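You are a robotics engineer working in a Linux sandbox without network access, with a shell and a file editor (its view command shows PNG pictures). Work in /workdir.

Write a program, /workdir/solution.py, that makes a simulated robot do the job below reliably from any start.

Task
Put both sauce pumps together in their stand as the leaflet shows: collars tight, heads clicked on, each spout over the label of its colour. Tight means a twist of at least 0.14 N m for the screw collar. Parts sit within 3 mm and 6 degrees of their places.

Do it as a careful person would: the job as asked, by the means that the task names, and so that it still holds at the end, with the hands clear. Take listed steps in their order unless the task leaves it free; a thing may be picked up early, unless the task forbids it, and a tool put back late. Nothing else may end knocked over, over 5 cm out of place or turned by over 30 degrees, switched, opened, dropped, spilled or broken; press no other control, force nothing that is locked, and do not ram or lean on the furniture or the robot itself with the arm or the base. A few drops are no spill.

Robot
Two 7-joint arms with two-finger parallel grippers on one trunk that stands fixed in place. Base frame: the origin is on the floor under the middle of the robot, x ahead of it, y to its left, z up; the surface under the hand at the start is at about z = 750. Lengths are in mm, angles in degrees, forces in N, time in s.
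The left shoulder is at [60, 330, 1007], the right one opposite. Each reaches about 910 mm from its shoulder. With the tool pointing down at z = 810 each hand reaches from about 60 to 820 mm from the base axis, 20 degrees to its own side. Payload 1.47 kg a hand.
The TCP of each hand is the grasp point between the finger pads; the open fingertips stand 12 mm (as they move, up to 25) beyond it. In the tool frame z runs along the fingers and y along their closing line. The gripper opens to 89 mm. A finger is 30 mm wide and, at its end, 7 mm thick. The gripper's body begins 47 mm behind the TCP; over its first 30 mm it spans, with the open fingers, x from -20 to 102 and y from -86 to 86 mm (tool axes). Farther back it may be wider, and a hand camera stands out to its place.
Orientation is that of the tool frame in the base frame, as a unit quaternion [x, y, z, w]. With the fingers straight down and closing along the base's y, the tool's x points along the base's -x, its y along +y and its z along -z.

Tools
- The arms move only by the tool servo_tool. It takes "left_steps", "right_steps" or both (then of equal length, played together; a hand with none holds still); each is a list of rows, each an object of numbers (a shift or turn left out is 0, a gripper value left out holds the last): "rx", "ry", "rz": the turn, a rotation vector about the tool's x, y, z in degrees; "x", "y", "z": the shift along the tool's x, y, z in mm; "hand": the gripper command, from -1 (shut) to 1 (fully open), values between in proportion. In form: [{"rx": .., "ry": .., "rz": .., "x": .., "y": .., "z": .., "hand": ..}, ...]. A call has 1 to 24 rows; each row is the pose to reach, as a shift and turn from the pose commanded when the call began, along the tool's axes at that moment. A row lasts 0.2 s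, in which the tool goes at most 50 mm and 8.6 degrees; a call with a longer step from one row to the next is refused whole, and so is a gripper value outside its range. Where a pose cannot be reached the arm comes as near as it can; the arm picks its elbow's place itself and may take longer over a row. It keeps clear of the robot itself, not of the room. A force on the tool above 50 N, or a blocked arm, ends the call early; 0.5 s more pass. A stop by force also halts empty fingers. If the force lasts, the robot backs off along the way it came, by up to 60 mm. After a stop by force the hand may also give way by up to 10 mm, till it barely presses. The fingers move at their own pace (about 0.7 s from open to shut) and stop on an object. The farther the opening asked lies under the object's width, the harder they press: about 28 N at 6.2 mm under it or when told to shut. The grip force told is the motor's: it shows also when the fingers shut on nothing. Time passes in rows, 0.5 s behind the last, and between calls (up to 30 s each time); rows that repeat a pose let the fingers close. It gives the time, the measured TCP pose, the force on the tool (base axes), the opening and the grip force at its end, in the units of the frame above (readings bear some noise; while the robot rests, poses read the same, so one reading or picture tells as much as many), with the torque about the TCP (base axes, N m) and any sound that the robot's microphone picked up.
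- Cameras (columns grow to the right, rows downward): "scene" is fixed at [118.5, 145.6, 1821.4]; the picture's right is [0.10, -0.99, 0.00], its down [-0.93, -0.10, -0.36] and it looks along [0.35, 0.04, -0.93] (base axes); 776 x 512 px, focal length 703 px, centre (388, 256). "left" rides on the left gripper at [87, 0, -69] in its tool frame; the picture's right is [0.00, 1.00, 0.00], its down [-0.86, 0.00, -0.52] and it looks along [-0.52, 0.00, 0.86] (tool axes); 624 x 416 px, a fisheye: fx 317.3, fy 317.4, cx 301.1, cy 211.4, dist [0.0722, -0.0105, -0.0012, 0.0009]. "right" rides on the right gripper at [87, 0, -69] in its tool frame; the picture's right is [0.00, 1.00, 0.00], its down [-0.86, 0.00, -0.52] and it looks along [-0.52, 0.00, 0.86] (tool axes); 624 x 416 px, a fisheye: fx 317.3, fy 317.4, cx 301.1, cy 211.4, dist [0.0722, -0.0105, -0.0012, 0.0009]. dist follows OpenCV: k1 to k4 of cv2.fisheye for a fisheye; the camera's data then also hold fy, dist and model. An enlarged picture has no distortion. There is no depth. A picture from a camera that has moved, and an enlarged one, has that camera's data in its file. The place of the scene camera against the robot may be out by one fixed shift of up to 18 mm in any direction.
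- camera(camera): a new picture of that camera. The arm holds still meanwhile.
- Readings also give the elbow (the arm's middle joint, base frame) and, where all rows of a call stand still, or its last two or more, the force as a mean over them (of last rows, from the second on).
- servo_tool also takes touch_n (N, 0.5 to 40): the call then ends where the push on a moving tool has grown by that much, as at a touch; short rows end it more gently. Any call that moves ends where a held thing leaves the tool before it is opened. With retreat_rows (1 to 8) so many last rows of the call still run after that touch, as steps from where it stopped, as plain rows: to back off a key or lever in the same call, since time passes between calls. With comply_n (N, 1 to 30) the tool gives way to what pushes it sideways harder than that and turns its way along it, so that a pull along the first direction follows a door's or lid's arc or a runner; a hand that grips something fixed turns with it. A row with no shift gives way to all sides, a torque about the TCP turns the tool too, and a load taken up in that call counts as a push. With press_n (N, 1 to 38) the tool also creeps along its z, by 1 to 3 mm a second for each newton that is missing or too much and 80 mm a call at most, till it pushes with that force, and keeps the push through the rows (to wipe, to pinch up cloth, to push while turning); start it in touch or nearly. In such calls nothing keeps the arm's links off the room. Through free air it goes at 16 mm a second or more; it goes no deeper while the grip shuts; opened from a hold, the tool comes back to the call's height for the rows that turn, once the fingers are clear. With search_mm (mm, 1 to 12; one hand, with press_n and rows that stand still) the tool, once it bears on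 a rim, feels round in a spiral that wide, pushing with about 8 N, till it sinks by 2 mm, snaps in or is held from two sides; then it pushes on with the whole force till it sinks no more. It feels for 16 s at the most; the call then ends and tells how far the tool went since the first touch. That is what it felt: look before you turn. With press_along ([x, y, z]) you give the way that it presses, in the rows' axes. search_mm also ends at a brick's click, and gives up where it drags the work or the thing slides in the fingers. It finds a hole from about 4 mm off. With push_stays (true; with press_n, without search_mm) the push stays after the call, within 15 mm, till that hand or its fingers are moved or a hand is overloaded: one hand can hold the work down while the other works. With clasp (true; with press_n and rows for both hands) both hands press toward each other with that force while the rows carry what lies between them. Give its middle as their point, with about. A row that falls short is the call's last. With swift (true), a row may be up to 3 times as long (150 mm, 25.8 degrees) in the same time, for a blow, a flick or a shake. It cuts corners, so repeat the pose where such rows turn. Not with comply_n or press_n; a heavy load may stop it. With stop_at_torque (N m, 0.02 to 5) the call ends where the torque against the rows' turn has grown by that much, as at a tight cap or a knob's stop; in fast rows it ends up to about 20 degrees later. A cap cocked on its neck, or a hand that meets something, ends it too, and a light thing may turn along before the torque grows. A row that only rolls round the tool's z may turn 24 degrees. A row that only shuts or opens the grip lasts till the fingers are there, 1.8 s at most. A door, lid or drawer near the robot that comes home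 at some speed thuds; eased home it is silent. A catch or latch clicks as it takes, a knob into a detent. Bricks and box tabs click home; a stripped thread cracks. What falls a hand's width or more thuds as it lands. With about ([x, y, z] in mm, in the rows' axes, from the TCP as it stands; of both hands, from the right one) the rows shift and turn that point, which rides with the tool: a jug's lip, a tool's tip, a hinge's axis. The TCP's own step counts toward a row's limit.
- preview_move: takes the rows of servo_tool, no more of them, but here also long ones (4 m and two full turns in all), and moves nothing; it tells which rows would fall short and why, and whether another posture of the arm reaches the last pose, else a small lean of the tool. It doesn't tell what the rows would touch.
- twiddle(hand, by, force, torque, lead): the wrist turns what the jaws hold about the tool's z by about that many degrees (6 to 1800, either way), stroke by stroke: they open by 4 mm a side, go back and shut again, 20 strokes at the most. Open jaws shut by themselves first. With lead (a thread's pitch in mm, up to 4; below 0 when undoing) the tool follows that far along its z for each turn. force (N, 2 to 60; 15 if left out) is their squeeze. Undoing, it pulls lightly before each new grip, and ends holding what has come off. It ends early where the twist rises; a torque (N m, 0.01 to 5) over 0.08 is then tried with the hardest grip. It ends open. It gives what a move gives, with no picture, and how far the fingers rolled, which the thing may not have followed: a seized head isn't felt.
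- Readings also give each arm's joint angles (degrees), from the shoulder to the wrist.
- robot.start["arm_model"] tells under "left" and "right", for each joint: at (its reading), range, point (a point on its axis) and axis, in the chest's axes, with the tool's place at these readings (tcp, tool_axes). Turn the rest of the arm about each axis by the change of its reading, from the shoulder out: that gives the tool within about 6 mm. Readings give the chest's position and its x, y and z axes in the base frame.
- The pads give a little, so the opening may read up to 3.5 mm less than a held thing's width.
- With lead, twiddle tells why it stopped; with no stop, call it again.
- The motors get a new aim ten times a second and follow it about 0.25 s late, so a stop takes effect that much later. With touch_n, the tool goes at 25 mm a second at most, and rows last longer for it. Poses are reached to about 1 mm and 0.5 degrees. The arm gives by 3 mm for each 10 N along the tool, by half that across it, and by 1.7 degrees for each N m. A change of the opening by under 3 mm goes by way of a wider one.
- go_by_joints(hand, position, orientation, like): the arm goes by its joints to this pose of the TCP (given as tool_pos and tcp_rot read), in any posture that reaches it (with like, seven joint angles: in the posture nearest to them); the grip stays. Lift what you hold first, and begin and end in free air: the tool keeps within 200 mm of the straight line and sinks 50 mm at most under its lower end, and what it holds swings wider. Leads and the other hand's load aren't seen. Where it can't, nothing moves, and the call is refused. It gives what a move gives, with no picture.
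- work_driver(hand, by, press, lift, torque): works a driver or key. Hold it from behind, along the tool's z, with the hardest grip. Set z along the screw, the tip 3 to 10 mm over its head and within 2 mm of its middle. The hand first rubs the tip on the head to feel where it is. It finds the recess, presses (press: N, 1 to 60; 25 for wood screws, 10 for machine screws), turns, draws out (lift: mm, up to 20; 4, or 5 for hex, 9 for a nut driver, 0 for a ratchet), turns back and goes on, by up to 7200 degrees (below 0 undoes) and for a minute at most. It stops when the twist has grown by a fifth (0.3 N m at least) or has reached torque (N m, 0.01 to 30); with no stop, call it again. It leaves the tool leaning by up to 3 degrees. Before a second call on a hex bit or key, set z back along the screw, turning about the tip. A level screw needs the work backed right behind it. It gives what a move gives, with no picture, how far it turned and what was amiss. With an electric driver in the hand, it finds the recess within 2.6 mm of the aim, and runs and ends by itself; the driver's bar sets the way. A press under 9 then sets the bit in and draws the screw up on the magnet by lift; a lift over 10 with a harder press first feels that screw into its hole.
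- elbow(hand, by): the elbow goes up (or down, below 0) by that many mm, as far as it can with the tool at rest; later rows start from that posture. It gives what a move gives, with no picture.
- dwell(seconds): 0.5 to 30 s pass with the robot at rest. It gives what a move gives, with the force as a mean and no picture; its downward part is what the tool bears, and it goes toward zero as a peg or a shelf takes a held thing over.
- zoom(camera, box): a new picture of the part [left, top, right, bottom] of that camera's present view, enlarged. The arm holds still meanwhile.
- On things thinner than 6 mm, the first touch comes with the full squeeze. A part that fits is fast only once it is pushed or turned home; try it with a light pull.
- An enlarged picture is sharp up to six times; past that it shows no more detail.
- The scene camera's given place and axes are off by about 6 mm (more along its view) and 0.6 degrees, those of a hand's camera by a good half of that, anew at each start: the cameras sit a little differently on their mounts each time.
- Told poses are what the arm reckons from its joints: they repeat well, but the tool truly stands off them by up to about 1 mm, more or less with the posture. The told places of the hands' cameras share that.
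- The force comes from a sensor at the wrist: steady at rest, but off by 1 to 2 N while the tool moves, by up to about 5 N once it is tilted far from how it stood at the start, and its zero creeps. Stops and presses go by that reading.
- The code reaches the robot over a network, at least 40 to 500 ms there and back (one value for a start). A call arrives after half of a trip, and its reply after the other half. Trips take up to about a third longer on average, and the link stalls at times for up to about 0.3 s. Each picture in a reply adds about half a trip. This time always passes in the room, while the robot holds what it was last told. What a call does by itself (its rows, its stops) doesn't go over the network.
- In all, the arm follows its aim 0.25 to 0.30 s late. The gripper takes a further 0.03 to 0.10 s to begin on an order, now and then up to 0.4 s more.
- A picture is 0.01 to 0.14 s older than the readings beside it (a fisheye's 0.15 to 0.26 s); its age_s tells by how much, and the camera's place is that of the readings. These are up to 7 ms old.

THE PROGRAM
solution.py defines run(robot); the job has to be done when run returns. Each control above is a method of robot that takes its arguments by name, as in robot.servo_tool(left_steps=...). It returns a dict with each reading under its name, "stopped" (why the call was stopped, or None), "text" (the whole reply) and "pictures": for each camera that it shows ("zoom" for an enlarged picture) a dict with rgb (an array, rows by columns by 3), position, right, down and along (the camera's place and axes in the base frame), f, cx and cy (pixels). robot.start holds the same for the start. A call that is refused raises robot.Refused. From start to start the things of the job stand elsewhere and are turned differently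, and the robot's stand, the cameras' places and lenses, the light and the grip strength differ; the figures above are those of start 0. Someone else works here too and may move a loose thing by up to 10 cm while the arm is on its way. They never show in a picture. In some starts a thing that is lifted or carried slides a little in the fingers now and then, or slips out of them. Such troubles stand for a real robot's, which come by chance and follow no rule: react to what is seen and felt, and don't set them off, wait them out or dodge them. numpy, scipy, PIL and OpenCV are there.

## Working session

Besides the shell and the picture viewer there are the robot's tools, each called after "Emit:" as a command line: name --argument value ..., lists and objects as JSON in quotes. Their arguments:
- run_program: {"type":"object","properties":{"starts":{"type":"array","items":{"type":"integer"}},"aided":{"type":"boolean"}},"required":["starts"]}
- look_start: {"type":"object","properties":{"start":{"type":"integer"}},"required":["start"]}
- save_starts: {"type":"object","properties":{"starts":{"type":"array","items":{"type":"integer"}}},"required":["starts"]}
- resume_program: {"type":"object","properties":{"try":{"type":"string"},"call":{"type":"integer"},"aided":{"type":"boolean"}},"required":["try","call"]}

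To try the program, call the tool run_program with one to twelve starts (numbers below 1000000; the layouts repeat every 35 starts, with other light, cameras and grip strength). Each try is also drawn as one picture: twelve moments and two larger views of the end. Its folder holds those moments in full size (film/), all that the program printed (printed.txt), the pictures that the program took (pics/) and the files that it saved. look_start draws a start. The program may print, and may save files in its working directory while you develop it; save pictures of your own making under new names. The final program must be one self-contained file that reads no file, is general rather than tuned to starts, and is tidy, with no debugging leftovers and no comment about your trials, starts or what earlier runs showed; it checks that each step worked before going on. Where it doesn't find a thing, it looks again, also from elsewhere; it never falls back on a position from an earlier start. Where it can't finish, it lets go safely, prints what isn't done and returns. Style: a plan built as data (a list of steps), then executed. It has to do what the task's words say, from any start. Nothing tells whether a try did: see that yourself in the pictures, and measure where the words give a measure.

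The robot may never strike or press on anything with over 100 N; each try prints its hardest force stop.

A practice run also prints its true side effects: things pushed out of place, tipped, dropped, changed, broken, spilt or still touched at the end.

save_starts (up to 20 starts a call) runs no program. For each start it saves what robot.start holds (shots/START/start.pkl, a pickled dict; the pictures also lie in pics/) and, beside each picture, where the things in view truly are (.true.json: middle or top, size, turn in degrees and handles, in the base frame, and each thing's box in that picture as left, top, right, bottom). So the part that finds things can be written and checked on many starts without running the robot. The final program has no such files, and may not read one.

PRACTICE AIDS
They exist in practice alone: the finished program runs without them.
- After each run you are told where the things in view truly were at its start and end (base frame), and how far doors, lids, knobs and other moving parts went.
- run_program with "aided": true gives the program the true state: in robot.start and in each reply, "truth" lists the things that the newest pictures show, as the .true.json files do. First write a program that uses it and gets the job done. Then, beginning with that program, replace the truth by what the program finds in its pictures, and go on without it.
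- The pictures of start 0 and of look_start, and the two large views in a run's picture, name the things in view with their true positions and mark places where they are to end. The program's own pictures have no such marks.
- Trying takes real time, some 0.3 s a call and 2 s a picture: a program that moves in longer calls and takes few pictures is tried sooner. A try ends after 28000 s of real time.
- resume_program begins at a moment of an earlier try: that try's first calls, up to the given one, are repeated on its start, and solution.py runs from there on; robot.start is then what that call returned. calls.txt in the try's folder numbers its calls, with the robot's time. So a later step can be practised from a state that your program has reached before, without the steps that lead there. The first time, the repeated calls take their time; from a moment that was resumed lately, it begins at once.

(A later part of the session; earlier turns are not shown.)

```bash
cd /workdir && cat src/h_find.py
```

```text
# ---------------------------------------------------------------- the kinds of parts

def turns(axis, *degrees):
    return [spin(axis, value) for value in degrees]


ALL_ROUND = tuple(range(0, 360, 15))


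@dataclass(eq=False)
class Hold:
    """A place to grip: the fingers close across the frame's z axis, at its origin."""

    frame: np.ndarray
    width: float
    depths: tuple  # how far the fingertips may reach past that place, the best first
    sides: tuple = ALL_ROUND  # the directions that the camera's side may face
    cost: float = 0.0
    pitches: tuple = ALL_ROUND  # how far the tool may be swung about the fingers' closing line


@dataclass(eq=False)
class Kind:
    name: str
    shape: Shape
    period: float  # the turn about its axis after which it fits as before
    clear: float  # the score from which a fit is believed
    holds: list
    likely: list  # groups of ways in which it may rest
    unlikely: list
    halfway: list = field(default_factory=list)  # ways to lay it down on the way from upside down to upright
    tipped: list = field(default_factory=list)  # ways to set it down from which it falls upright or halfway
    twins: list = field(default_factory=list)  # moves after which it looks nearly the same
    reversals: list = field(default_factory=list)  # turns about its middle that change nothing for the job
    waist: float = 0.0  # the height about which it looks nearly the same upside down, if any
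    count: int = 2
    weight: float = 0.3  # N

    def flips(self):
        return [shift(*self.shape.middle) @ turn @ shift(*-self.shape.middle) for turn in self.reversals]

    def symmetries(self):
        rolls = turns(Z, *np.arange(0, 360, self.period))
        return np.array([roll @ flip for roll in rolls for flip in LEVEL + self.flips])

    @property
    def round(self):
        return self.period <= 15

    def displacement(self, old, new):
        """The least move that takes the part from one pose to another."""
        if not self.round:
            return new @ inverse(old)
        middle = self.shape.middle
        return shift(*carry(new, middle)) @ bend(old[:3, 2], new[:3, 2]) @ shift(*-carry(old, middle))

    def resting(self, turn):
        """Its pose in this turn, with its middle over the origin and its lowest point on it."""
        frame = turn @ shift(*-self.shape.middle)
        return moved(frame, -carry(frame, self.shape.corners)[:, 2].min() * Z)

    def settled(self, frame):
        """The pose that it falls into when it is let go in this one."""
        rests = np.array(LEVEL + self.halfway + OVERTURNED)[:, None] @ self.symmetries
        ups = rests[..., 2, :3].reshape(-1, 3) @ frame[:3, :3].T
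        corners = carry(frame, self.shape.corners)
        pivot = shift(*corners[corners[:, 2].argmin()])
        frame = pivot @ bend(ups[ups[:, 2].argmax()], Z) @ inverse(pivot) @ frame
        return moved(frame, (pivot[2, 3] - carry(frame, self.shape.corners)[:, 2].min()) * Z)

    def tumbled(self):
        """Groups of all the ways in which it may be propped up."""
        if self.round:
            return []
        return [[bend(carry(spin(Y, tilt), Z) @ spin(Z, turn)[:3, :3], Z)
                 for tilt in tilts
                 for turn in np.arange(0, self.period, 360 / round(18 * math.sin(math.radians(tilt))))]
                for tilts in ((20, 40), (60,), (77,), (90,), (103,), (120,), (140, 160))]

    def guesses(self, rests, level):
        """Its poses on a level in these ways of resting, all round."""
        frames = []
        for frame in map(self.resting, rests):
            step = max(3.0, 290 / np.linalg.norm(carry(frame, self.shape.corners)[:, :2], axis=1).max())
            period = self.period if abs(frame[2, 2]) > 0.999 else 360
            frames += [upright(0, 0, level, yaw) @ frame for yaw in np.arange(0, period, step)]
        return frames


LEVEL, OVERTURNED = [np.eye(4)], turns(X, 180)
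LEANING = [turns(Y, 15, 30), turns(Y, 45, 60, 75), turns(Y, 105, 120)]
ACROSS = (90, 270)
SNUG_DEPTH = 18.0  # how far the fingers reach down a part that all but fills their opening
KINDS = {kind.name: kind for kind in (
    Kind("stand", stand_shape(), 180, 0.3, [], [LEVEL], [], twins=turns(Z, 180), count=1),
    Kind("jar", jar_shape(), 180, 0.27,
         [Hold(shift(z=66), 52, (12, 2), ACROSS), Hold(shift(z=22), 52, (12, 2), ACROSS, 0.5),
          *(Hold(shift(0, y, 60), 52, (9,), ACROSS, 0.5) for y in (-32, 32)),
          *(Hold(shift(0, y, 80), 2.5, (5, 2), (0, 180), 3) for y in (-44.75, 44.75)),
          *(Hold(shift(26 * side, 0, 44) @ spin(Y, 90 * side), 88, (SNUG_DEPTH,), ACROSS, 4, tuple(range(-45, 46, 15)))
            for side in (-1, 1))],
         [LEVEL + turns(X, 7) + turns(Y, 11)], [turns(X, 90), turns(Y, 90), OVERTURNED],
         turns(X, 90, -90) + turns(Y, 90, -90), waist=44, weight=0.6),
    Kind("lid", lid_shape(), 180, 0.22,
         [Hold(shift(z=10), 54, (4, 2, 0), ACROSS),
          *(Hold(shift(0, y, 10), 54, (4, 2), ACROSS, 1.5) for y in (-28, 28)),
          Hold(shift(z=16), 46.6, (1.6,), (0, 180), 3, (0,))],
         [LEVEL + turns(X, 8) + turns(Y, 13)], [OVERTURNED, turns(X, 20, 35), turns(Y, 25, 40), turns(X, 90)],
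         turns(X, 90, -90), turns(X, -35, 35), waist=10, weight=0.6),
    Kind("barrel", barrel_shape(), 90, 0.23,
         [Hold(shift(z=100), 26.8, (5.5, 2)), Hold(shift(z=62), 26.8, (8, 4), cost=0.5),
          Hold(shift(z=20), 26.8, (8,), cost=1)],
         [LEVEL, turns(Y, 87)], LEANING + [OVERTURNED], turns(Y, 87), twins=turns(Z, -30, 30), weight=1.3),
    Kind("ball", ball_shape(), 15, 0.3, [Hold(shift(z=7), 14, (5, 3))], [LEVEL], [],
         reversals=turns(Y, -45, -30, -15, 15, 30, 45)),
    Kind("spring", spring_shape(), 15, 0.1,
         [*(Hold(shift(z=z), 18.6, (7, 4), cost=cost) for z, cost in ((54, 0), (44, 0.3), (8, 0), (18, 0.3))),
          Hold(shift(z=31) @ spin(Y, 90), 62, (5,), ACROSS, 4, (-30, -15, 0, 15, 30))],
         [turns(Z, 0, 90, 180, 270), turns(Y, 90)], LEANING[:2], turns(Y, 90),
         twins=turns(Z, -120, 120) + [shift(z=-7.3), shift(z=7.3)], reversals=OVERTURNED),
    Kind("plunger", plunger_shape(), 15, 0.3,
         [Hold(shift(z=60), 10, (8, 4)), Hold(shift(z=45), 10, (7, 4, 2), cost=0.3),
          Hold(shift(z=6), 20.3, (4,), cost=1), Hold(shift(z=6), 20.3, (1, 0), (0, 180), 4, (-95, -85, 85, 95))],
         [LEVEL, turns(Y, 92)], LEANING + [OVERTURNED], turns(Y, 92)),
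    Kind("collar", collar_shape(), 15, 0.27,
         [Hold(shift(z=9), 37.2, (5, 2)), Hold(shift(z=4), 37.2, (2,), cost=1, pitches=(-180, -145, -140, 140, 145)),
          Hold(shift(10, 0, 8) @ spin(Y, 90), 16, (6,), ACROSS, 2, (-30, -15, 0, 15, 30))],
         [LEVEL + turns(Y, 17)], [OVERTURNED, turns(Y, 40, 65, 90)], turns(Y, 90), turns(Y, 35), waist=8),
    *(Kind(f"{colour} head", head_shape(colour), 360, 0.25,
           [Hold(shift(z=21), 32.9, (10, 6), (-15, 0, 15, 165, 180, 195), pitches=(-7, 7, *ALL_ROUND)),
            Hold(shift(z=4), 27.8, (5, 3), (0, 90, 180, 270), 1.5),
            Hold(shift(35, 0, 16) @ spin(Y, 90), 8, (4, 2), cost=2)],
           [LEVEL, turns(X, -83, 83)], [OVERTURNED, turns(X, -40, 40)], turns(X, -83, 83),
           turns(X, -110, -25, -12, 12, 25, 110), twins=turns(Z, -10, 10), count=1)
      for colour in ("red", "green")))}


# ---------------------------------------------------------------- finding them

@dataclass(eq=False)
class Part:
    kind: Kind
    frame: np.ndarray
    belief: float = 1.0

    @property
    def shape(self):
        return self.kind.shape

    @property
    def middle(self):
        return carry(self.frame, self.shape.middle)

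    @property
    def skin(self):
        return carry(self.frame, self.shape.skin)

    @property
    def corners(self):
        return carry(self.frame, self.shape.corners)

    @property
    def tilt(self):
        return min(angle((self.frame @ turn)[:3, 2], Z) for turn in LEVEL + self.kind.reversals)

    @property
    def merit(self):
        """The belief, in favour of standing upright."""
        return self.belief * (1.15 if self.tilt < 3 else 1)

    @property
    def possible(self):
        return self.belief >= POSSIBLE and self.corners[:, 2].min() > TABLE - 6

    def accounts_for(self, points):
        """Which points of a cloud lie in it, on it or just over it, as heights are less sure than places."""
        planes = self.shape.hull @ inverse(self.frame)
        own = np.linalg.norm(points - self.middle, axis=1) < self.shape.radius + 24
        outside = points[own] @ planes[:, :3].T + planes[:, 3]
        own[own] = np.any([(outside - rise * planes[:, 2]).max(axis=1) < margin
                           for rise, margin in ((0, 7), (10, 3), (20, 3))], axis=0)
        return own

    def overlaps(self, other):
        distance = np.linalg.norm(self.middle - other.middle)
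        if distance > self.shape.radius + other.shape.radius:
            return False
        small, large = sorted((self.skin, other.skin), key=len)
        return (self.kind is other.kind and distance < 11) or np.mean(spatial.KDTree(large).query(small)[0] < 4) > 0.4

    def clashes(self, others):
        """Whether it takes up the room of other parts."""
        near = [other for other in others
                if np.linalg.norm(self.middle - other.middle) < self.shape.radius + other.shape.radius]
        solids = np.vstack([self.shape.solids[:0], *(other.shape.solids_at(other.frame) for other in near)])
        return np.mean(depth_in(solids, self.skin[::3]) > 3) > 0.2 or any(map(self.overlaps, near))


@dataclass(eq=False)
class Load(Part):
    """A part in the fingers; its frame is given in the tool's."""

    grasp: np.ndarray = None  # the tool's pose in the part's frame, as planned
    width: float = 0.0
    origin: np.ndarray = None  # the pose that it was taken from


by_merit = operator.attrgetter("merit")
POSSIBLE = 0.55  # the belief from which a find is worth a closer look
SEEN = 1.0  # enough for a part that is known to be there
NEAR = 1.2  # enough for a loose part, seen from near by
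PROMISING = 1.35  # enough for a closer look before the search goes on
PLAIN = 1.6  # enough for a loose part, seen from afar
CERTAIN = 1.8  # no other pose needs to be tried
STRIKING = 2.6  # enough for a spring seen from near by alone, as its wire hardly shows from afar
ROUGH = (2, 2, 4, 5, 5, 5)  # how far a first guess may be out


def views_of(place, views):
    """The nearest views that show a place."""
    showing = [view for view in views if view.shows(place) and not hidden(place[None], view.eye, view.own_solids)[0]]
    return sorted(showing, key=lambda view: np.linalg.norm(view.eye - place))[:5]


def belief_in(kind, frame, views, blockers=()):
    """How well the views' edges and colours bear out a part in this pose."""
    try:
        score = Profiles(kind.shape, frame, views, blockers, 4.0).score()
    except Trouble:
        return 0.0
    return score / kind.clear * min(1, colour_share(kind.shape, frame, views, blockers) / 0.55)


def examine(kind, guess, views, slack, blockers=(), reach=6.0, anchor=None):
    """The part that the views show near a guess."""
    if kind.name == "ball":
        slack = (*slack[:3], 1e-3, 1e-3, 1e-3)
    with contextlib.suppress(Trouble):
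        guess = fit(kind.shape, guess, views, slack, blockers, reach, anchor)
    return Part(kind, guess, belief_in(kind, guess, views, blockers))


def openness(frame, views, blockers):
    """The evidence that a jar's top end is the open one: there the rim is lighter than what lies within it."""
    rims = [np.vstack([lattice((-x, x), np.linspace(-36, 36, 9), [88]),
                       lattice(np.linspace(-16, 16, 5), (-y, y), [88])])
            for x, y in ((24.8, 44.8), (20, 40))]
    rims, total = carry(frame, rims), 0.0
    for view in views:
        facing = frame[:3, 2] @ unit(view.eye - carry(frame, 88 * Z))
        solids = np.vstack([view.own_solids, in_the_way(blockers, view.eye, KINDS["jar"].shape, frame)])
        seen = view.shows(rims[0]) & ~hidden(rims[0] + frame[:3, 2], view.eye, solids)
        if facing > 0.38 and seen.mean() > 0.6:
            rim, within = view.shades(rims[:, seen]).mean(axis=2)
            total += facing * np.clip(np.median(rim - within) - 0.14, -0.14, 0.14)
    return total


def right_way_up(part, views, blockers):
    """The part, or its upside-down double where the views speak for that."""
    kind = part.kind
    if not kind.waist or part.belief < SEEN:
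        return part
    turned = part.frame @ shift(z=kind.waist) @ spin(X, 180) @ shift(z=-kind.waist)
    double = examine(kind, turned, views, (1.5, 1.5, 2, 2, 2, 2), blockers, 5)
    if kind.name == "jar":
        clearer = openness(double.frame, views, blockers) > openness(part.frame, views, blockers) + 0.04
        return double if clearer else part
    return double if double.belief > 1.09 * part.belief else part


def identify(kind, guess, views, blockers=()):
    """As `examine`, from a rough guess, and with the look-alike poses tried too."""
    first = examine(kind, guess, views, ROUGH, blockers)
    guess = first.frame if first.belief > 1.2 else guess
    rivals = [examine(kind, guess @ twin, views, ROUGH, blockers) for twin in kind.twins]
    best = max([first] + rivals, key=by_merit)
    if best.tilt > 3 and abs(best.frame[2, 2]) > 0.9:
        standing = shift(*best.middle) @ spin(Z, yaw_of(best.frame)) @ shift(*-kind.shape.middle)
        best = max(best, examine(kind, standing, views, (2, 2, 4, 0.5, 0.5, 5), blockers), key=by_merit)
    return right_way_up(best, views, blockers)


def scrutinise(part, views, blockers):
    """As `identify`, and with the part swayed about either end where that leaves doubt."""
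    kind, best = part.kind, identify(part.kind, part.frame, views, blockers)
    if best.belief >= CERTAIN or best.belief < 0.25 or kind.name == "ball":
        return best
    length = kind.shape.corners[:, 2].max()
    step = math.degrees(min(0.3, 7 / kind.shape.radius))
    leans = [spin(axis, tilt) for tilt in np.arange(step, 50, step) for axis in circle(round(6 * tilt / step))]
    ends = [best.frame @ shift(z=z) for z in (0.1 * length, 0.9 * length)]
    swayed = [(end @ lean @ inverse(end) @ best.frame, end) for end in ends for lean in leans]
    rivals = [examine(kind, frame, views, (2, 2, 3, step / 2, step / 2, 4), blockers, 10, end)
              for frame, end in swayed if colour_share(kind.shape, frame, views, blockers) > 0.4]
    rivals = [rival for rival in rivals if not rival.clashes(blockers)]
    return max(best, identify(kind, max([best] + rivals, key=by_merit).frame, views, blockers), key=by_merit)


def leads(volume, views, kind, rests, known, level, region):
    """Poses that suit the volume's edges and the colours, the best first, each with the views that show it."""
    for frame in volume.search(kind.shape, kind.guesses(rests, level), 24, region):
        guess = Part(kind, frame)
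        near = views_of(guess.middle, views)
        if len(near) > 1 and not guess.clashes(known):
            if any(colour_share(kind.shape, frame @ twin, near) > 0.25 for twin in LEVEL + kind.twins[:1]):
                yield frame, near


def candidates(volume, views, kind, groups, count, known, level=GROUND, region=None):
    """The likeliest places of `count` parts of a kind, resting in one of these ways, beside the known parts."""
    found, plain = [], []
    for rests in groups:
        for rank, (frame, near) in enumerate(leads(volume, views, kind, rests, known, level, region)):
            if rank >= count + (2 if len(plain) >= count or len(groups) > 4 else 8):
                break
            found.append(identify(kind, frame, near, known))
            if found[-1].belief >= PLAIN and not any(map(found[-1].overlaps, plain)):
                plain.append(found[-1])
    return found
```

```bash
cd /workdir && cat src/j_plan.py; sed -n 35,226p src/i_scene.py
```

```text
# ---------------------------------------------------------------- choosing a grasp

THIN = 5  # a grip narrower than this is on a wall, with a finger inside the part
OPENING = 14  # how much wider than a part the fingers stand as they come and go


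def opened(width):
    return round(min(width + OPENING, OPEN_GAP))


class Room:
    """Distances from the space that the gripper sweeps as it comes in along its fingers, and maybe shuts them."""

    LOW, HIGH, CELL = np.array([-90, -120, -170]), np.array([146, 120, 60]), 2.0

    def __init__(self, gap, shutting=False):
        xs, ys, zs = (np.arange(a, b + 1, self.CELL) for a, b in zip(self.LOW, self.HIGH))
        between = Shape().block((-15, 15), (-gap / 2, gap / 2), (-40, finger_tip(gap)), False)
        solids = np.vstack([gripper_shape(gap).solids] + [between.solids] * shutting)
        offsets = np.einsum("skj,nj->nsk", solids, np.column_stack([lattice(xs, ys, [0]), np.ones(len(xs) * len(ys))]))
        slopes = np.where(np.abs(solids[..., 2]) < 1e-6, 1e-6, solids[..., 2])
        last = np.where(slopes > 0, -offsets / slopes, np.inf).min(axis=2)
        first = np.where(slopes < 0, -offsets / slopes, -np.inf).max(axis=2)
        front = np.where(first < last, last, -np.inf).max(axis=1).reshape(len(xs), len(ys), 1)
        self.field = np.minimum(4 * self.CELL * ndimage.distance_transform_edt(zs > front), 255).astype(np.uint8)

    def distances(self, tools, points):
        """From each of the tool's poses to each point."""
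        turns = (tools[:, :3, :3] / self.CELL).astype(np.float32)
        origins = np.einsum("ni,nij->nj", tools[:, :3, 3], turns) + self.LOW / self.CELL - 0.5
        cells = (points.astype(np.float32) @ turns - origins[:, None].astype(np.float32)).astype(np.int32)
        numbers = np.ravel_multi_index(np.moveaxis(cells, -1, 0), self.field.shape, mode="clip")
        return self.field.ravel()[numbers] / np.float32(4)

    def crowding(self, tools, points):
        """A cost that grows as the gripper nears the points."""
        batches = (self.distances(tools[k:k + 100], points) for k in range(0, len(tools), 100))
        return np.concatenate([3 * np.log1p((np.exp(-gaps / 3) + 3 * (gaps == 0)).sum(axis=1)) for gaps in batches])


room_for = functools.lru_cache(maxsize=16)(Room)


@functools.lru_cache(maxsize=None)
def grasps_of(kind):
    """The tool's poses in a part's frame that leave the part room, with the widths gripped and costs."""
    found = []
    skin = kind.shape.skin[::1 + len(kind.shape.skin) // 900]
    for hold in kind.holds:
        ways = np.array([hold.frame @ tool_pose((0, 0, 0), side, pitch)
                         for side in hold.sides for pitch in hold.pitches])
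        half, tip = hold.width / 2 + 1.5, finger_tip(hold.width)
        pads = lattice(np.linspace(-15.5, 15.5, 11), (-half, half), (tip + 0.3, tip - 8, tip - 16))
        for (rank, depth), aside in itertools.product(enumerate(hold.depths), (0, -6, 6, -11, 11)):
            tools = ways @ shift(aside, 0, depth - tip)
            for gap in (opened(hold.width + 4 - OPENING), opened(hold.width)):
                tools = tools[room_for(gap).distances(tools, skin).min(axis=1, initial=9) > 0]
            for back in (0, 40, HOVER) if kind.shape.blind else ():
                tools = tools[kind.shape.obliqueness((tools @ shift(z=-back) @ MOUNT)[:, :3, 3]) > kind.shape.blind + 5]
            if hold.width > THIN:
                tools = tools[depth_in(kind.shape.solids, carry_each(tools, pads)).max(axis=1) < 0]
            found += [(tool, hold.width, hold.cost + 0.5 * rank + aside ** 2 / 80) for tool in tools]
    return tuple(map(np.array, zip(*found)))


def fingertips(widths):
    """The corners of the fingertips in the tool's frame, for each width gripped."""
    corners = {width: lattice((-15, 0, 15), (-width / 2 - 14, -width / 2, width / 2, width / 2 + 14),
                              [finger_tip(width)])
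               for width in set(widths)}
    return np.array([corners[width] for width in widths])


def squared(part):
    """The part's frame, turned about a round part's axis so that its y is level."""
    if not part.kind.round or abs(part.frame[2, 2]) > 0.995:
        return part.frame
    return part.frame @ spin(Z, math.degrees(math.atan2(part.frame[2, 1], part.frame[2, 0])))


@dataclass
class Goal:
    """Where a part may be taken, and on what terms."""

    frames: np.ndarray
    costs: np.ndarray
    floors: np.ndarray  # the least heights of the fingertips
    obstacles: np.ndarray
    lean: float
    drop: float = 0.0
    lever: float = np.inf
    sight: float = 0.0
    lift: float = 25.0  # the length of the straight way down


@dataclass
class Move:
    cost: float
    hand: Hand
    part: Part
    tool: np.ndarray  # where the part is gripped
    width: float
    target: np.ndarray  # where the part is to go


STEEPEST = 58.0
HOVER = 115.0


def posture_costs(hand, tools, lean, lift=26.0):
    """A first, cheap rating of the tool's poses, from which it has to rise straight up by `lift`."""
    tilt = np.degrees(np.arccos(np.clip(-tools[..., 2, 2], -1, 1)))
    stretch = hand.stretch(tools)
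    utmost = np.maximum(stretch, hand.stretch(tools, lift))
    outward = unit((tools[..., :3, 3] - hand.chain.shoulder) * (1, 1, 0))
    facing = np.sum(outward * tools[..., :3, 0], axis=-1)
    costs = (tilt / 30) ** 2 + np.maximum(0, stretch - 610) / 25 + np.maximum(0, 260 - stretch) / 50 + 0.3 * facing ** 2
    return np.where((tilt <= lean) & (utmost <= REACH), costs + 6 * np.exp(np.minimum(utmost - REACH, 0) / 4), np.inf)


def access_costs(scene, hand, tools, widths, obstacles, back):
    """The cost of reaching poses among the obstacles, coming from `back` behind them."""
    joints, reached = hand.chain.solve(tools)
    reached &= hand.chain.solve(tools @ shift(z=-back), joints, rounds=10)[1]
    costs = np.where(reached, np.maximum(0, np.abs(joints[:, 6]) - 140) / 20, np.inf)
    links = hand.chain.forward(joints)[1][:, 3:6]
    arm = np.linspace(links[:, 0], links[:, 2], 5)[2:]
    costs += np.maximum(0, 90 - spatial.KDTree(obstacles).query(arm)[0].min(axis=0)) / 3
    near = obstacles[spatial.KDTree(tools[:, :3, 3]).query(obstacles, distance_upper_bound=240)[0] < 240]
    for width in set(widths[reached]):
        these, gap = reached & (widths == width), opened(width)
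        costs[these] += room_for(gap, True).crowding(tools[these], near)
        corners = gripper_shape(gap).corners
        corners = carry_each(tools[these], corners[corners[:, 2] < -20])
        costs[these] += np.where((corners[..., 2] - scene.ground(corners)).min(axis=1) < 5, np.inf, 0)
    return costs


def choose(scene, hands, part, goal, failed=()):
    """The best way to take a part to a goal, or None; grasps like those that have failed rate worse."""
    grasps, widths, grasp_costs = grasps_of(part.kind)
    picks = squared(part) @ grasps
    tips = fingertips(widths)
    soles = carry_each(picks, tips)
    lift = (soles[..., 2] - scene.ground(soles)).min(axis=1)
    grasp_costs = np.where(lift > 0.3, grasp_costs + np.maximum(0, 2 - lift), np.inf) + (picks[:, 2, 1] / 0.25) ** 2
    for tool in failed:
        alike = np.linalg.norm(picks[:, :3, 3] - tool[:3, 3], axis=1) < 15
        grasp_costs = grasp_costs + 4 * alike * (np.einsum("nij,ij->n", picks[:, :3, :3], tool[:3, :3]) > 2.7)
    obstacles, best = scene.obstacles(scene.others(part)), None
    for hand in hands:
        first = grasp_costs + posture_costs(hand, picks, STEEPEST)
        usable = np.flatnonzero(np.isfinite(first))
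        bounds = first[usable] + best_deliveries(hand, goal, grasps[usable], tips[usable])
        order = np.argsort(bounds)[:np.isfinite(bounds).sum()]
        for start in range(0, len(order), 160):
            batch = order[start:start + 160]
            if best and (bounds[batch[0]] > best.cost - 0.5 or start > 800):
                break
            numbers = usable[batch]
            access = access_costs(scene, hand, picks[numbers], widths[numbers], obstacles, HOVER)
            keep = np.argsort(access + bounds[batch])[:20]
            numbers, taken = numbers[keep], first[numbers[keep]] + access[keep]
            tools, costs = deliveries(hand, goal, grasps[numbers], tips[numbers])
            costs += taken[:, None]
            pairs = np.array([(i, j) for i, row in enumerate(costs)
                              for j in np.argsort(row)[:24] if np.isfinite(row[j])])
            if len(pairs):
                i, j = pairs.T
                totals = costs[i, j] + access_costs(scene, hand, tools[i, j], widths[numbers[i]], goal.obstacles, 40)
                k = totals.argmin()
                if totals[k] < (best.cost if best else np.inf):
                    best = Move(totals[k], hand, part, picks[numbers[i[k]]], widths[numbers[i[k]]], goal.frames[j[k]])
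    return best


def deliveries(hand, goal, grasps, tips):
    """The tool's pose and its cheap rating for each grasp at each of the goal's frames."""
    tools = goal.frames[None] @ grasps[:, None]
    lowest = (tools[..., 2, :3] @ tips.transpose(0, 2, 1)).min(axis=2) + tools[..., 2, 3]
    rise = np.maximum(0, goal.floors - lowest)
    tools[..., 2, 3] += rise
    lever = np.linalg.norm(np.einsum("nij,nj->ni", grasps[:, :2, :3], tips.mean(axis=1)) + grasps[:, :2, 3], axis=1)
    allowed = (rise <= goal.drop + 0.3) & (lever[:, None] <= goal.lever)
    blind = np.maximum(0, goal.sight - np.degrees(np.arccos(unit((grasps @ MOUNT)[:, :3, 3])[:, 2:]))) / 4
    costs = goal.costs + rise / 30 + blind + posture_costs(hand, tools, goal.lean, np.maximum(0, goal.lift - rise))
    return tools, np.where(allowed, costs, np.inf)


def best_deliveries(hand, goal, grasps, tips):
    return np.concatenate([deliveries(hand, goal, grasps[k:k + 200], tips[k:k + 200])[1].min(axis=1, initial=np.inf)
                           for k in range(0, len(grasps) + 1, 200)])


# ---------------------------------------------------------------- the way to a seat

REGRASP = 3.0  # the cost of setting a part down and taking it again


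def seat_goal(scene, part, name, colour):
    seat, mouth = SEATS[name], scene.mouth(name, colour)
    frames = scene.seat(name, colour) @ part.kind.symmetries
    own = [scene.stand, *scene.pumps[colour].values()]
    skin = np.vstack([other.skin for other in own])
    obstacles = scene.obstacles([other for other in scene.others(part) if other not in own])
    obstacles = np.vstack([obstacles, skin[np.linalg.norm(skin[:, :2] - mouth[:2, 3], axis=1) > 58]])
    floors = np.full(len(frames), mouth[2, 3] + seat.tips)
    return Goal(frames, np.zeros(len(frames)), floors, obstacles, seat.lean, seat.drop, seat.lever, seat.sight,
                seat.depth + seat.stem + 5)


def roomy_spots(scene, hands, part, onward):
    """A few free places to set a part down, with their costs."""
    spots, room = scene.free_spots(part)
    costs = REGRASP + 60 / room + np.linalg.norm(spots - part.middle, axis=1) / 600
    costs += np.maximum(0, 1 - inside(scene.area, spots) / 60)
    handy = np.min([np.abs(np.linalg.norm((spots - hand.chain.shoulder)[:, :2], axis=1) - 500).clip(150) / 15
                    + onward[hand].min() for hand in hands], axis=0)
    chosen = []
    for k in np.argsort(costs + handy):
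        if len(chosen) < 8 and all(np.linalg.norm(spots[k] - spots[other]) > 70 for other in chosen):
            chosen.append(k)
    return spots[chosen], costs[chosen]


def resting_goal(scene, hands, part, rests, onward):
    """Free places to set a part down, rated by the way on from there; `onward` rates each hand's grasps."""
    grasps, widths, grasp_costs = grasps_of(part.kind)
    spots, costs = roomy_spots(scene, hands, part, onward)
    places = np.array([upright(*spot, yaw) for spot in spots for yaw in range(0, 360, 30)]).reshape(-1, 4, 4)
    obstacles, frames, ratings = scene.obstacles(scene.others(part)), [], []
    for rest in rests:
        way = part.kind.resting(rest)
        picks, tipping = part.kind.settled(way) @ grasps, angle(part.kind.settled(way)[2, :3], way[2, :3])
        soles = np.einsum("nj,nkj->nk", picks[:, 2, :3], fingertips(widths)).min(axis=1) + picks[:, 2, 3]
        apt = np.flatnonzero((picks[:, 2, 2] < -0.5) & (np.abs(picks[:, 2, 1]) < 0.2) & (soles > 0.3))
        rating = np.full(len(places), np.inf)
        for hand in hands if len(apt) else ():
            tools = places[:, None] @ picks[apt]
            rough = posture_costs(hand, tools, STEEPEST) + (onward[hand] + grasp_costs)[apt]
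            i, j = np.repeat(np.arange(len(places)), 3), np.resize(np.argsort(rough, axis=1)[:, :3], 3 * len(places))
            i, j = i[np.isfinite(rough[i, j])], j[np.isfinite(rough[i, j])]
            if len(i):
                access = access_costs(scene, hand, tools[i, j], widths[apt[j]], obstacles, HOVER)
                np.minimum.at(rating, i, rough[i, j] + access)
        rolls = turns(Z, *np.arange(0, 360, max(part.kind.period, 90))) if rest[2, 2] < 0.999 else LEVEL
        for roll, flip in itertools.product(rolls, LEVEL + part.kind.flips[:1]):
            frames.append(places @ way @ roll @ flip)
            ratings.append(np.repeat(costs, 12) + tipping / 8 + rating)
    frames = np.concatenate(frames)
    return Goal(frames, np.concatenate(ratings), scene.ground(frames[:, :3, 3]) + 1, obstacles, STEEPEST)


def next_move(scene, hands, part, name, colour, failed):
    """The best move toward the part's seat, and whether it ends there."""
    grasps, widths, _ = grasps_of(part.kind)
    goal = seat_goal(scene, part, name, colour)
    direct = best = choose(scene, hands, part, goal, failed)
    if direct and direct.cost < 2 * REGRASP:
        return direct, True
    onward = {hand: best_deliveries(hand, goal, grasps, fingertips(widths)) for hand in hands}
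    lean = np.degrees(np.arccos(np.clip(-grasps[:, 2, 2], -1, 1)))
    detour = np.where(lean <= STEEPEST, 2 * REGRASP + (lean / 30) ** 2, np.inf)
    roundabout = {hand: np.minimum(onward[hand], detour) for hand in hands}
    for rests, costs in ((LEVEL, onward), (part.kind.tipped + part.kind.halfway, roundabout)):
        if rests and (not best or best.cost > 2 * REGRASP):
            move = choose(scene, hands, part, resting_goal(scene, hands, part, rests, costs), failed)
            best = move if move and (not best or move.cost < best.cost) else best
    if not best:
        as_it_lies = [bend(squared(part)[2, :3], Z)]
        goal = resting_goal(scene, hands, part, as_it_lies, {hand: np.zeros(len(grasps)) for hand in hands})
        best = choose(scene, hands, part, goal, failed)
    return best, best is direct
def kind_for(name, colour):
    return KINDS.get(name) or KINDS[f"{colour} {name}"]


# ---------------------------------------------------------------- what is on the table

def inside(outline, places):
    """How far places lie inside the convex hull of some points (below 0: outside)."""
    sides = spatial.ConvexHull(outline[:, :2]).equations
    return -(places[..., :2] @ sides[:, :2].T + sides[:, 2]).max(axis=-1)


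def find_mats(views, area):
    """The corners of the pale blue mats in and round an area of the table."""
    corner, size = area.min(axis=0) - 280, tuple(int(v) + 560 for v in np.ptp(area, axis=0))
    table = cv2.fillConvexPoly(np.zeros(size[::-1], np.uint8), cv2.convexHull(np.int32(area - corner)), 1) > 0
    votes, voters = np.zeros((2, *size[::-1]), np.uint8)
    for lens in {view.lens for view in views}:
        own = [view for view in views if view.lens is lens]
        shown = [table & (view.flatten(view.clear, corner, size) > 0) for view in own]
        samples = np.vstack([view.flatten(view.shade, corner, size)[mask][::9] for view, mask in zip(own, shown)])
        if len(samples) < 100:
            continue
        marble = np.median(samples[samples[:, 1] <= np.percentile(samples[:, 1], 40)], axis=0)
        for view in own:
            r, g, b = np.moveaxis(SHADE * (cv2.blur(view.shade, (3, 3)) - np.float32(marble)), 2, 0)
            pale = (g > 0.35) & (np.abs(g - r - 0.075) < 0.055) & (np.abs(b - r - 0.14) < 0.11)
            votes += view.flatten(pale * view.clear, corner, size, MAT)
            voters += view.flatten(view.clear, corner, size, MAT)
    mask = cv2.morphologyEx(np.uint8(votes > 0.45 * voters), cv2.MORPH_OPEN, np.ones((15, 15)))
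    patches = cv2.findContours(mask, cv2.RETR_EXTERNAL, cv2.CHAIN_APPROX_SIMPLE)[0]
    boxes = [cv2.minAreaRect(patch) for patch in patches if cv2.contourArea(patch) > 15000]
    return [corner + cv2.boxPoints(box) for box in boxes if 160 < min(box[1]) and max(box[1]) < 330]


def pillars(points):
    """The points, and the space under them down to the mats."""
    drops = points[:, None] - 12.0 * np.arange(20)[:, None] * Z
    return np.unique(np.rint(drops[drops[..., 2] > MAT + 4] / 4), axis=0) * 4


CHEST = lattice(np.arange(60, 161, 20), np.arange(-460, 461, 20), np.arange(810, 1011, 40))


class Scene:
    """The stand with what is fitted in it, the loose parts, the mats and all other things."""

    def __init__(self):
        self.stand, self.pumps, self.loose = None, {"red": {}, "green": {}}, []
        self.clutter, self.first_clutter, self.mats, self.area = np.zeros((0, 3)), None, [], None

    @property
    def fitted(self):
        return [part for pump in self.pumps.values() for part in pump.values()]

    @property
    def assembly(self):
        return [self.stand] + self.fitted if self.stand else []

    @property
    def parts(self):
        return self.assembly + self.loose

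    def others(self, part):
        return [other for other in self.parts if other is not part]

    def missing(self):
        present = [part.kind for part in self.fitted + self.loose + [self.stand] if part]
        return {kind: kind.count - present.count(kind) for kind in KINDS.values() if kind.count > present.count(kind)}

    def obstacles(self, parts):
        return np.vstack([self.clutter, CHEST, *(part.skin for part in parts)])

    def decks(self):
        """The level tops of the stand and of the jars or lids in it, each as its corners and height."""
        tops = [self.stand] + [pump.get("lid") or pump.get("jar") for pump in self.pumps.values()]
        rims = {seat.guide: seat.rim for seat in SEATS.values()}
        return [(part.corners, part.frame[2, 3] + rims[part.kind.name]) for part in tops if part]

    def ground(self, places, margin=2.0):
        heights = np.full(places.shape[:-1], TABLE)
        for outline, height in [(mat, MAT) for mat in self.mats] + self.decks():
            heights[inside(outline, places) > -margin] = height
        return heights

    def grounded(self, part):
        """The part's pose; a spring, whose coils all look alike, is screwed along them till it meets the ground."""
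        rise = self.ground(part.middle) - part.corners[:, 2].min()
        if part.kind.name != "spring" or part.tilt > 8 or abs(rise) > 10:
            return part.frame
        along = rise * np.sign(part.frame[2, 2])
        return part.frame @ spin(Z, 360 * along / 7.3) @ shift(z=along)

    def skyline(self, places, reach):
        """The height of the tallest thing within reach of some places."""
        points = np.vstack([self.clutter, *(part.corners for part in self.parts)])
        return points[spatial.KDTree(places[:, :2]).query(points[:, :2])[0] < reach, 2].max(initial=MAT)

    def relief(self, places):
        """The height to keep above at each of some places.

        Loose parts may have been moved, and tall things may reach higher than they were seen to.
        """
        low = places.reshape(-1, 3).min(axis=0)[:2] - 80
        size = ((places.reshape(-1, 3).max(axis=0)[:2] + 80 - low) // 5).astype(int)
        clutter = self.clutter + 70 * (self.clutter[:, 2:] > MAT + 52) * Z
        heights = np.full(size, MAT + 10)
        for points, berth in [(clutter, 6)] + [(part.skin, 14 if part in self.loose else 6) for part in self.parts]:
            tops = np.zeros(size)
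            cells = ((points[:, :2] - low) // 5).astype(int)
            within = ((cells >= 0) & (cells < size)).all(axis=1)
            np.maximum.at(tops, tuple(cells[within].T), points[within, 2])
            disc = cv2.getStructuringElement(cv2.MORPH_ELLIPSE, (2 * berth + 1,) * 2)
            heights = np.maximum(heights, cv2.dilate(tops, disc))
        return heights[tuple(np.moveaxis((places[..., :2] - low) // 5, -1, 0).astype(int))]

    def place_stand(self, frame):
        """Put the stand there, with all that is in it."""
        if angle(frame[:3, 2], Z) < 1.5:
            frame = upright(*frame[:2, 3], TABLE if frame[2, 3] < GROUND else MAT, yaw_of(frame))
        self.stand = self.stand or Part(KINDS["stand"], frame)
        move = frame @ inverse(self.stand.frame)
        for part in self.assembly:
            part.frame = move @ part.frame

    def guides(self, name, colour):
        """The parts that show where a part has to go."""
        names = {"collar": ("barrel", "plunger"), "head": ("collar", "plunger")}.get(name, [SEATS[name].guide])
        return [self.pumps[colour].get(guide, self.stand) for guide in names]

    def mouth(self, name, colour):
        """The frame on the rim that a part goes into, turned as the part is to be."""
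        guide = self.pumps[colour].get(SEATS[name].guide, self.stand)
        mouth = guide.frame @ shift(POCKETS[colour] if guide is self.stand else 0, 0, SEATS[name].rim)
        if name == "head":
            return pose((self.stand.frame @ spin(Z, -90))[:3, :3], mouth[:3, 3])
        return aligned(mouth, self.stand.frame[:3, 2])

    def seat(self, name, colour):
        return self.mouth(name, colour) @ shift(z=-SEATS[name].depth)

    def open_seats(self):
        """A part in the first empty seat of each pump."""
        names = {colour: [name for name in SEATS if name not in pump] for colour, pump in self.pumps.items()}
        return [Part(kind_for(left[0], colour), self.seat(left[0], colour))
                for colour, left in names.items() if left and self.stand]

    def admits(self, part):
        """Whether a part can be where it seems to be: in free room, or in an empty seat."""
        seats = [seat for seat in self.open_seats() if seat.kind is part.kind and seat.overlaps(part)]
        if any(part.corners[:, 2].min() > seat.corners[:, 2].min() - 7 for seat in seats):
            return part.possible and not any(map(part.overlaps, self.loose))
        return part.possible and not part.clashes(self.parts)

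    def misfit(self, part, name, colour):
        """How far a part is shifted and turned from a seat."""
        offset = min(inverse(self.seat(name, colour)) @ part.frame @ part.kind.symmetries,
                     key=lambda offset: np.linalg.norm(turn_of(offset)))
        return np.array([*(carry(offset, part.shape.middle[2] * Z) - part.shape.middle[2] * Z), *turn_of(offset)])

    def install(self, part, name, colour):
        """Take a loose part as fitted, at its seat's height."""
        part.frame = moved(part.frame, -self.misfit(part, name, colour)[2] * self.stand.frame[:3, 2])
        self.loose.remove(part)
        self.pumps[colour][name] = part

    def renew_clutter(self, cloud, concerned):
        """Take the points that belong to no part as the other things, in the area concerned."""
        for part in self.parts:
            cloud = cloud[~part.accounts_for(cloud)]
        cloud = without_specks(cloud)
        self.clutter = np.vstack([self.clutter[~concerned(self.clutter)], pillars(cloud[concerned(cloud)])])

    def new_heaps(self, concerned):
        """The room round the largest of the other things that were not there at first."""
        points = self.clutter[concerned(self.clutter) & (inside(self.area, self.clutter) > -120)]
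        points = points[spatial.KDTree(self.first_clutter).query(points)[0] > 14]
        if not len(points):
            return []
        clusters = cluster(points, 14)
        heaps = [points[clusters == k] for k in np.argsort(-np.bincount(clusters))[:3]]
        return [np.vstack([heap - 22, heap + 22]) for heap in heaps if len(heap) > 12]

    def free_spots(self, part):
        """Level places to set a part down, each with the room round it."""
        low, high = self.area.min(axis=0), self.area.max(axis=0)
        spots = lattice(np.arange(low[0], high[0], 15), np.arange(low[1], high[1], 15), [0])
        size = np.linalg.norm(part.shape.corners[:, :2], axis=1).max()
        room = spatial.KDTree(self.obstacles(self.others(part))[:, :2]).query(spots[:, :2])[0] - size
        spots[:, 2] = self.ground(spots, size + 12)
        usable = (inside(self.area, spots) > 0) & (spots[:, 2] == self.ground(spots, -size - 6)) & (room > 10)
        return spots[usable], room[usable]
```

```bash
cd /workdir && export OMP_NUM_THREADS=1 OPENBLAS_NUM_THREADS=1 PYTHONPATH=.:$PYTHONPATH; cat runs/033_start700015/pics/006_zoom.json; echo; head -12 runs/033_start700015/calls.txt | cut -c1-200; cat t_ends.py; cat src/d_hand.py | sed -n 1,125p; cat src/g_volume.py
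```

```text
{"position": [328.7, 176.6, 1130.9], "right": [-1.0, -0.0059, -0.0044], "down": [-0.0063, 0.9942, 0.1073], "along": [0.0038, 0.1073, -0.9943], "f": 358.8, "cx": 311.1, "cy": 385.7, "age_s": 0.178}
1 3.3 s go_by_joints
2 5.1 s go_by_joints
3 6.5 s servo_tool
4 7.8 s dwell
5 7.8 s zoom
6 9.1 s go_by_joints
7 10.2 s dwell
8 10.2 s zoom
9 14.6 s go_by_joints
10 15.6 s dwell
11 15.7 s zoom
12 17.2 s go_by_joints
import sys,glob,os
from PIL import Image,ImageDraw
runs=sorted(glob.glob(f'runs/{sys.argv[1]}_*')); W=Image.new('RGB',(4*400,400*((len(runs)+3)//4)))
for i,r in enumerate(runs):
    f=sorted(glob.glob(r+'/pics/*_zoom.png'),key=lambda f:int(os.path.basename(f).split('_')[0]))[-1]
    im=Image.open(f).convert('RGB').resize((400,400)); ImageDraw.Draw(im).text((4,4),r.split('start')[1],fill=(255,255,0),font_size=18); W.paste(im,(400*(i%4),400*(i//4)))
W.save(f'v/ends_{sys.argv[1]}.png')


# ---------------------------------------------------------------- pictures and hands

TABLE = 750.0
MAT = 758.0
GROUND = (TABLE + MAT) / 2
OPEN_GAP = 88.7
SHADE = np.float32(math.log(267 / 12) / 255)
MOUNT = pose(np.array([[0, 1, 0], [-0.8559, 0, -0.5171], [-0.5171, 0, 0.8559]]).T, (86.6, 0, -69.5))
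WRIST, CRANK = 246.8, 76.0  # the wrist joint lies so far behind the grasp point, and so far off the tool's axis
REACH = 647.0  # from the shoulder to the wrist joint


class Trouble(Exception):
    """A step did not work; `place` is where to look again."""

    def __init__(self, what, place=None):
        super().__init__(what)
        self.place = place


class Lost(Trouble):
    """A part has to be searched for all over the table."""


class Lens:
    """What is known of a hand's camera beyond its told place."""

    def __init__(self, data):
        self.matrix = np.array([[data["f"], 0, data["cx"]], [0, data["fy"], data["cy"]], [0, 0, 1]])
        self.dist = np.array(data["dist"], float)
        self.size = data["rgb"].shape[1::-1]
        self.offset, self.gains, self.known = np.eye(4), np.ones(3), False

    def box(self, centre, half):
        """The fisheye's box that gives a zoom round a direction (both as tangents)."""
        corners = np.array([[[centre[0] + a * half, centre[1] + b * half] for a in (-1, 1) for b in (-0.6, 0.6)]])
        pixels = cv2.fisheye.distortPoints(corners, self.matrix, self.dist)[0]
        low = np.clip(pixels.min(axis=0), 0, np.array(self.size) - 24)
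        high = np.clip(pixels.max(axis=0), low + 24, self.size)
        return [int(round(v)) for v in (*low, *high)]


class View:
    """An enlarged picture with its camera.  Its shade is the logarithm of the brightness, in steps of SHADE."""

    def __init__(self, data, lens, tool, gap):
        smooth = cv2.GaussianBlur(np.log1p(data["rgb"] / np.float32(12)), (0, 0), 0.7)
        self.shade = np.rint(smooth / SHADE).astype(np.uint8)
        turn = Rotation.from_matrix(np.array([data["right"], data["down"], data["along"]]).T).as_matrix()
        self.told = pose(turn, data["position"])
        self.matrix = np.array([[data["f"], 0, data["cx"] - 0.5], [0, data["f"], data["cy"] - 0.5], [0, 0, 1]])
        self.lens, self.tool, self.gap = lens, tool, gap

    @property
    def frame(self):
        return self.told @ self.lens.offset

    @property
    def eye(self):
        return self.frame[:3, 3]

    def own_solids(self):
        """What the camera sees of its own gripper."""
        return gripper_shape(round(self.gap)).solids_at(self.tool)[:11]

    def clear(self):
        """The pixels that the gripper leaves free."""
        height, width = self.shade.shape[:2]
        pixels = lattice(np.arange(4, width, 8), np.arange(4, height, 8), [1])
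        far = carry(self.frame, 300 * pixels @ inverse(self.matrix).T)
        free = ~hidden(far, self.eye, self.own_solids).reshape(-1, len(range(4, height, 8))).T
        return cv2.resize(cv2.erode(free.astype(np.uint8), np.ones((5, 5))), (width, height))

    def behind(self, part):
        """This view, with a part that its hand holds in the way."""
        view = copy.copy(self)
        view.own_solids = np.vstack([self.own_solids, part.shape.solids_at(self.tool @ part.frame)])
        return view

    def plane_map(self, corner, z=TABLE):
        """From a 1 mm grid on a level plane to pixels."""
        grid = np.array([[1, 0, corner[0]], [0, 1, corner[1]], [0, 0, z], [0, 0, 1]])
        return self.matrix @ inverse(self.frame)[:3] @ grid

    def flatten(self, image, corner, size, z=TABLE):
        """An image of this view, laid on a level plane at 1 mm a pixel."""
        flags = cv2.INTER_LINEAR | cv2.WARP_INVERSE_MAP
        return cv2.warpPerspective(image, self.plane_map(corner, z), size, flags=flags)

    def shows(self, points):
        pixels, depths = self.project(points)
        return (depths > 20) & ((pixels > 3) & (pixels < np.array(self.shade.shape[1::-1]) - 4)).all(axis=-1)

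    def project(self, points):
        """Pixels and depths of points in the base frame."""
        local = carry(inverse(self.frame), points) @ self.matrix.T
        return local[..., :2] / np.maximum(local[..., 2:], 1e-6), local[..., 2]

    def shades(self, points):
        """The logarithm of the red, green and blue seen at any array of points."""
        pixels = self.project(points)[0].reshape(len(points), -1, 2).astype(np.float32)
        values = cv2.remap(self.shade, pixels, None, cv2.INTER_LINEAR, borderMode=cv2.BORDER_REPLICATE)
        return SHADE * values.reshape(points.shape)

    def colours(self, points):
        return 12 * np.expm1(self.shades(points)) * self.lens.gains


class Hand:
    """One arm with its gripper and camera."""

    def __init__(self, robot, side):
        start = robot.start
        self.robot, self.side, self.outward = robot, side, 1 if side == "left" else -1
        chest = pose(np.array(start["chest axes"], float).T, start["chest position"])
        self.chain = Chain(start["arm_model"][side], chest)
        self.lens = Lens(start["pictures"][side])
        self.load, self.parked = None, False
        self.read(start)
        self.tare = self.force  # as read at the last picture



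# ---------------------------------------------------------------- level edges in space

def cluster(points, distance):
    """The number of each point's cluster."""
    tree = spatial.KDTree(points)
    return csgraph.connected_components(tree.sparse_distance_matrix(tree, distance), directed=False)[1]


def without_specks(points):
    """The points in clusters of some size, which has to be the larger the higher they float."""
    clusters = cluster(points, 9)
    return points[np.bincount(clusters)[clusters] >= np.maximum(6, (points[:, 2] - MAT) / 4)]


class FlatEdges:
    """A view's edges as seen from straight above: maps at 2 mm a pixel on the table, and a list of the strong ones."""

    SPAN, BINS = 330, 8

    def __init__(self, view):
        self.eye = view.eye
        corner, size = view.eye[:2] - self.SPAN, (2 * self.SPAN,) * 2
        shade = SHADE * view.flatten(view.shade, corner, size)
        gx, gy = cv2.Sobel(shade, -1, 1, 0, scale=0.25), cv2.Sobel(shade, -1, 0, 1, scale=0.25)
        cos2, sin2 = (cv2.GaussianBlur(part.sum(axis=2), (0, 0), 0.7) for part in (gx * gx - gy * gy, 2 * gx * gy))
        power, normal = np.hypot(cos2, sin2), np.arctan2(sin2, cos2) / 2
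        xs, ys = np.meshgrid(*(np.arange(n, dtype=np.float32) for n in size))
        seen = cv2.erode(view.flatten(view.clear, corner, size), np.ones((7, 7)))
        seen &= np.hypot(xs - self.SPAN, ys - self.SPAN) < min(self.SPAN - 2, 1.1 * (view.eye[2] - TABLE))
        strength = seen * power / (power + (2 * FAINT) ** 2)
        for side in (-1, 1):
            beside = cv2.remap(power, xs + side * np.cos(normal), ys + side * np.sin(normal), cv2.INTER_LINEAR)
            strength *= power >= beside
        way = (normal / math.pi + 0.5) * self.BINS
        planes = [(255 * strength * np.clip(1.67 - 1.25 * np.abs(wrap(way - k, self.BINS)), 0, 1)).astype(np.uint8)
                  for k in range(self.BINS)]
        planes = [cv2.resize(cv2.dilate(plane, np.ones((3, 3))), (self.SPAN,) * 2, interpolation=cv2.INTER_AREA)
                  for plane in planes]
        self.planes = np.dstack(planes[:4]), np.dstack(planes[4:]), 255 * seen[::2, ::2]
        strong = strength > 0.4
        self.spots = np.column_stack([xs[strong], ys[strong]]) - self.SPAN
        self.ways = np.rint(way[strong]).astype(np.int8) % self.BINS

    def scale(self, z):
        """How much larger than on the table things look at this height."""
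        return (self.eye[2] - TABLE) / (self.eye[2] - z)


class Volume:
    """For each cell over the table and each level direction, how well the views agree on an edge there.

    Its cloud holds the points above the mats that the views place at one height and at no other.
    """

    CELL, LAYER, SLABS = 2.0, 4.0, 20  # a slab is two layers thick
    LEVELS = TABLE + LAYER * np.arange(52)

    def __init__(self, views):
        eyes = np.array([view.eye[:2] for view in views])
        self.low = eyes.min(axis=0) - 230
        self.size = tuple(int(v) for v in (np.ptp(eyes, axis=0) + 460) / self.CELL)
        self.edges = np.zeros((self.SLABS, FlatEdges.BINS, *self.size[::-1]), np.uint8)
        flats = [FlatEdges(view) for view in views]
        supports = [np.zeros((len(flat.spots), len(self.LEVELS)), np.uint8) for flat in flats]
        for k, z in enumerate(self.LEVELS):
            total = np.zeros((*self.size[::-1], FlatEdges.BINS + 1), np.uint16)
            for flat in flats:
                self.add(total, flat, z)
            level = (total[..., :-1] / np.maximum(total[..., -1:] / np.float32(255), 3)).astype(np.uint8)
            for flat, support in zip(flats, supports):
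                cells = np.rint((flat.eye[:2] + flat.spots / flat.scale(z) - self.low) / self.CELL).astype(int)
                x, y = np.clip(cells, 0, np.array(self.size) - 1).T
                support[:, k] = level[y, x, flat.ways]
            near = self.edges[max(0, (k - 1) // 2):(k + 1) // 2 + 1]
            np.maximum(near, np.ascontiguousarray(level.transpose(2, 0, 1)), out=near)
        self.cloud = self.condense(flats, supports)

    def add(self, total, flat, z):
        scale = flat.scale(z)
        ends = (flat.eye[:2] + side * flat.SPAN / scale for side in (-1, 1))
        first, last = (np.clip((end - self.low) / self.CELL, 0, self.size).astype(int) for end in ends)
        if (last > first).all():
            origin = flat.SPAN - 0.5 + scale * (self.low + first * self.CELL - flat.eye[:2])
            to_flat = np.column_stack([scale * self.CELL * np.eye(2), origin]) / 2
            total[first[1]:last[1], first[0]:last[0]] += np.dstack([
                cv2.warpAffine(plane, to_flat, tuple(last - first), flags=cv2.INTER_LINEAR | cv2.WARP_INVERSE_MAP)
                for plane in flat.planes])

    def condense(self, flats, supports):
        votes, layers = [], np.arange(len(self.LEVELS))
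        for flat, support in zip(flats, supports):
            best = support.argmax(axis=1)
            rival = np.where(np.abs(layers - best[:, None]) > 4, support, 0).max(axis=1)
            sure = (support.max(axis=1) > np.maximum(90, rival + 15.0)) & (best > 3)
            heights = self.LEVELS[best[sure], None]
            points = np.hstack([flat.eye[:2] + flat.spots[sure] / flat.scale(heights), heights])
            votes.append(np.unique(np.rint(points / self.LAYER), axis=0))
        cells, count = np.unique(np.vstack(votes), axis=0, return_counts=True)
        return without_specks(cells[count >= 2] * self.LAYER)

    def search(self, shape, frames, count, region=None):
        """The best places for a shape in any of these poses over the origin: anywhere, or among some points."""
        rim = math.ceil(shape.radius / self.CELL) + 1
        first, last = np.full(2, rim), np.array(self.size) - rim
        if region is not None:
            cells = ((region[:, :2] - self.low) / self.CELL).astype(int)
            first, last = np.maximum(first, cells.min(axis=0)), np.minimum(last, cells.max(axis=0))
        width, height = last - first
        if min(width, height) < 8:
            return []
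        best, winner = np.full((height, width), -1, np.float32), np.zeros((height, width), np.int16)
        for number, frame in enumerate(frames):
            _, places, ways, _ = outline_from(shape, frame, 1e5 * Z, shape.solids[:0], steepest=0.75)
            cells = np.unique(np.rint(np.column_stack([
                np.clip((places[:, 2] - TABLE) / self.LAYER / 2 - 0.25, 0, self.SLABS - 1),
                np.arctan2(ways[:, 1], ways[:, 0]) / math.pi * FlatEdges.BINS,
                places[:, :2] / self.CELL + first])).astype(int), axis=0)
            cells = cells[np.random.default_rng(0).permutation(len(cells))[:80]]
            total = np.zeros((height, width), np.uint16)
            for slab, way, x, y in cells:
                total += self.edges[slab, way % FlatEdges.BINS, y:y + height, x:x + width]
            score = total.astype(np.float32)
            score = (score - cv2.blur(score, (15, 15))) / (255 * len(cells))
            winner[score > best] = number
            best = np.maximum(best, score)
        peaks = np.argwhere(best == cv2.dilate(best, np.ones((7, 7))))
        peaks = peaks[np.argsort(-best[tuple(peaks.T)])[:count]]
        return [shift(*(self.low + self.CELL * (first + (x, y)))) @ frames[winner[y, x]] for y, x in peaks]
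```

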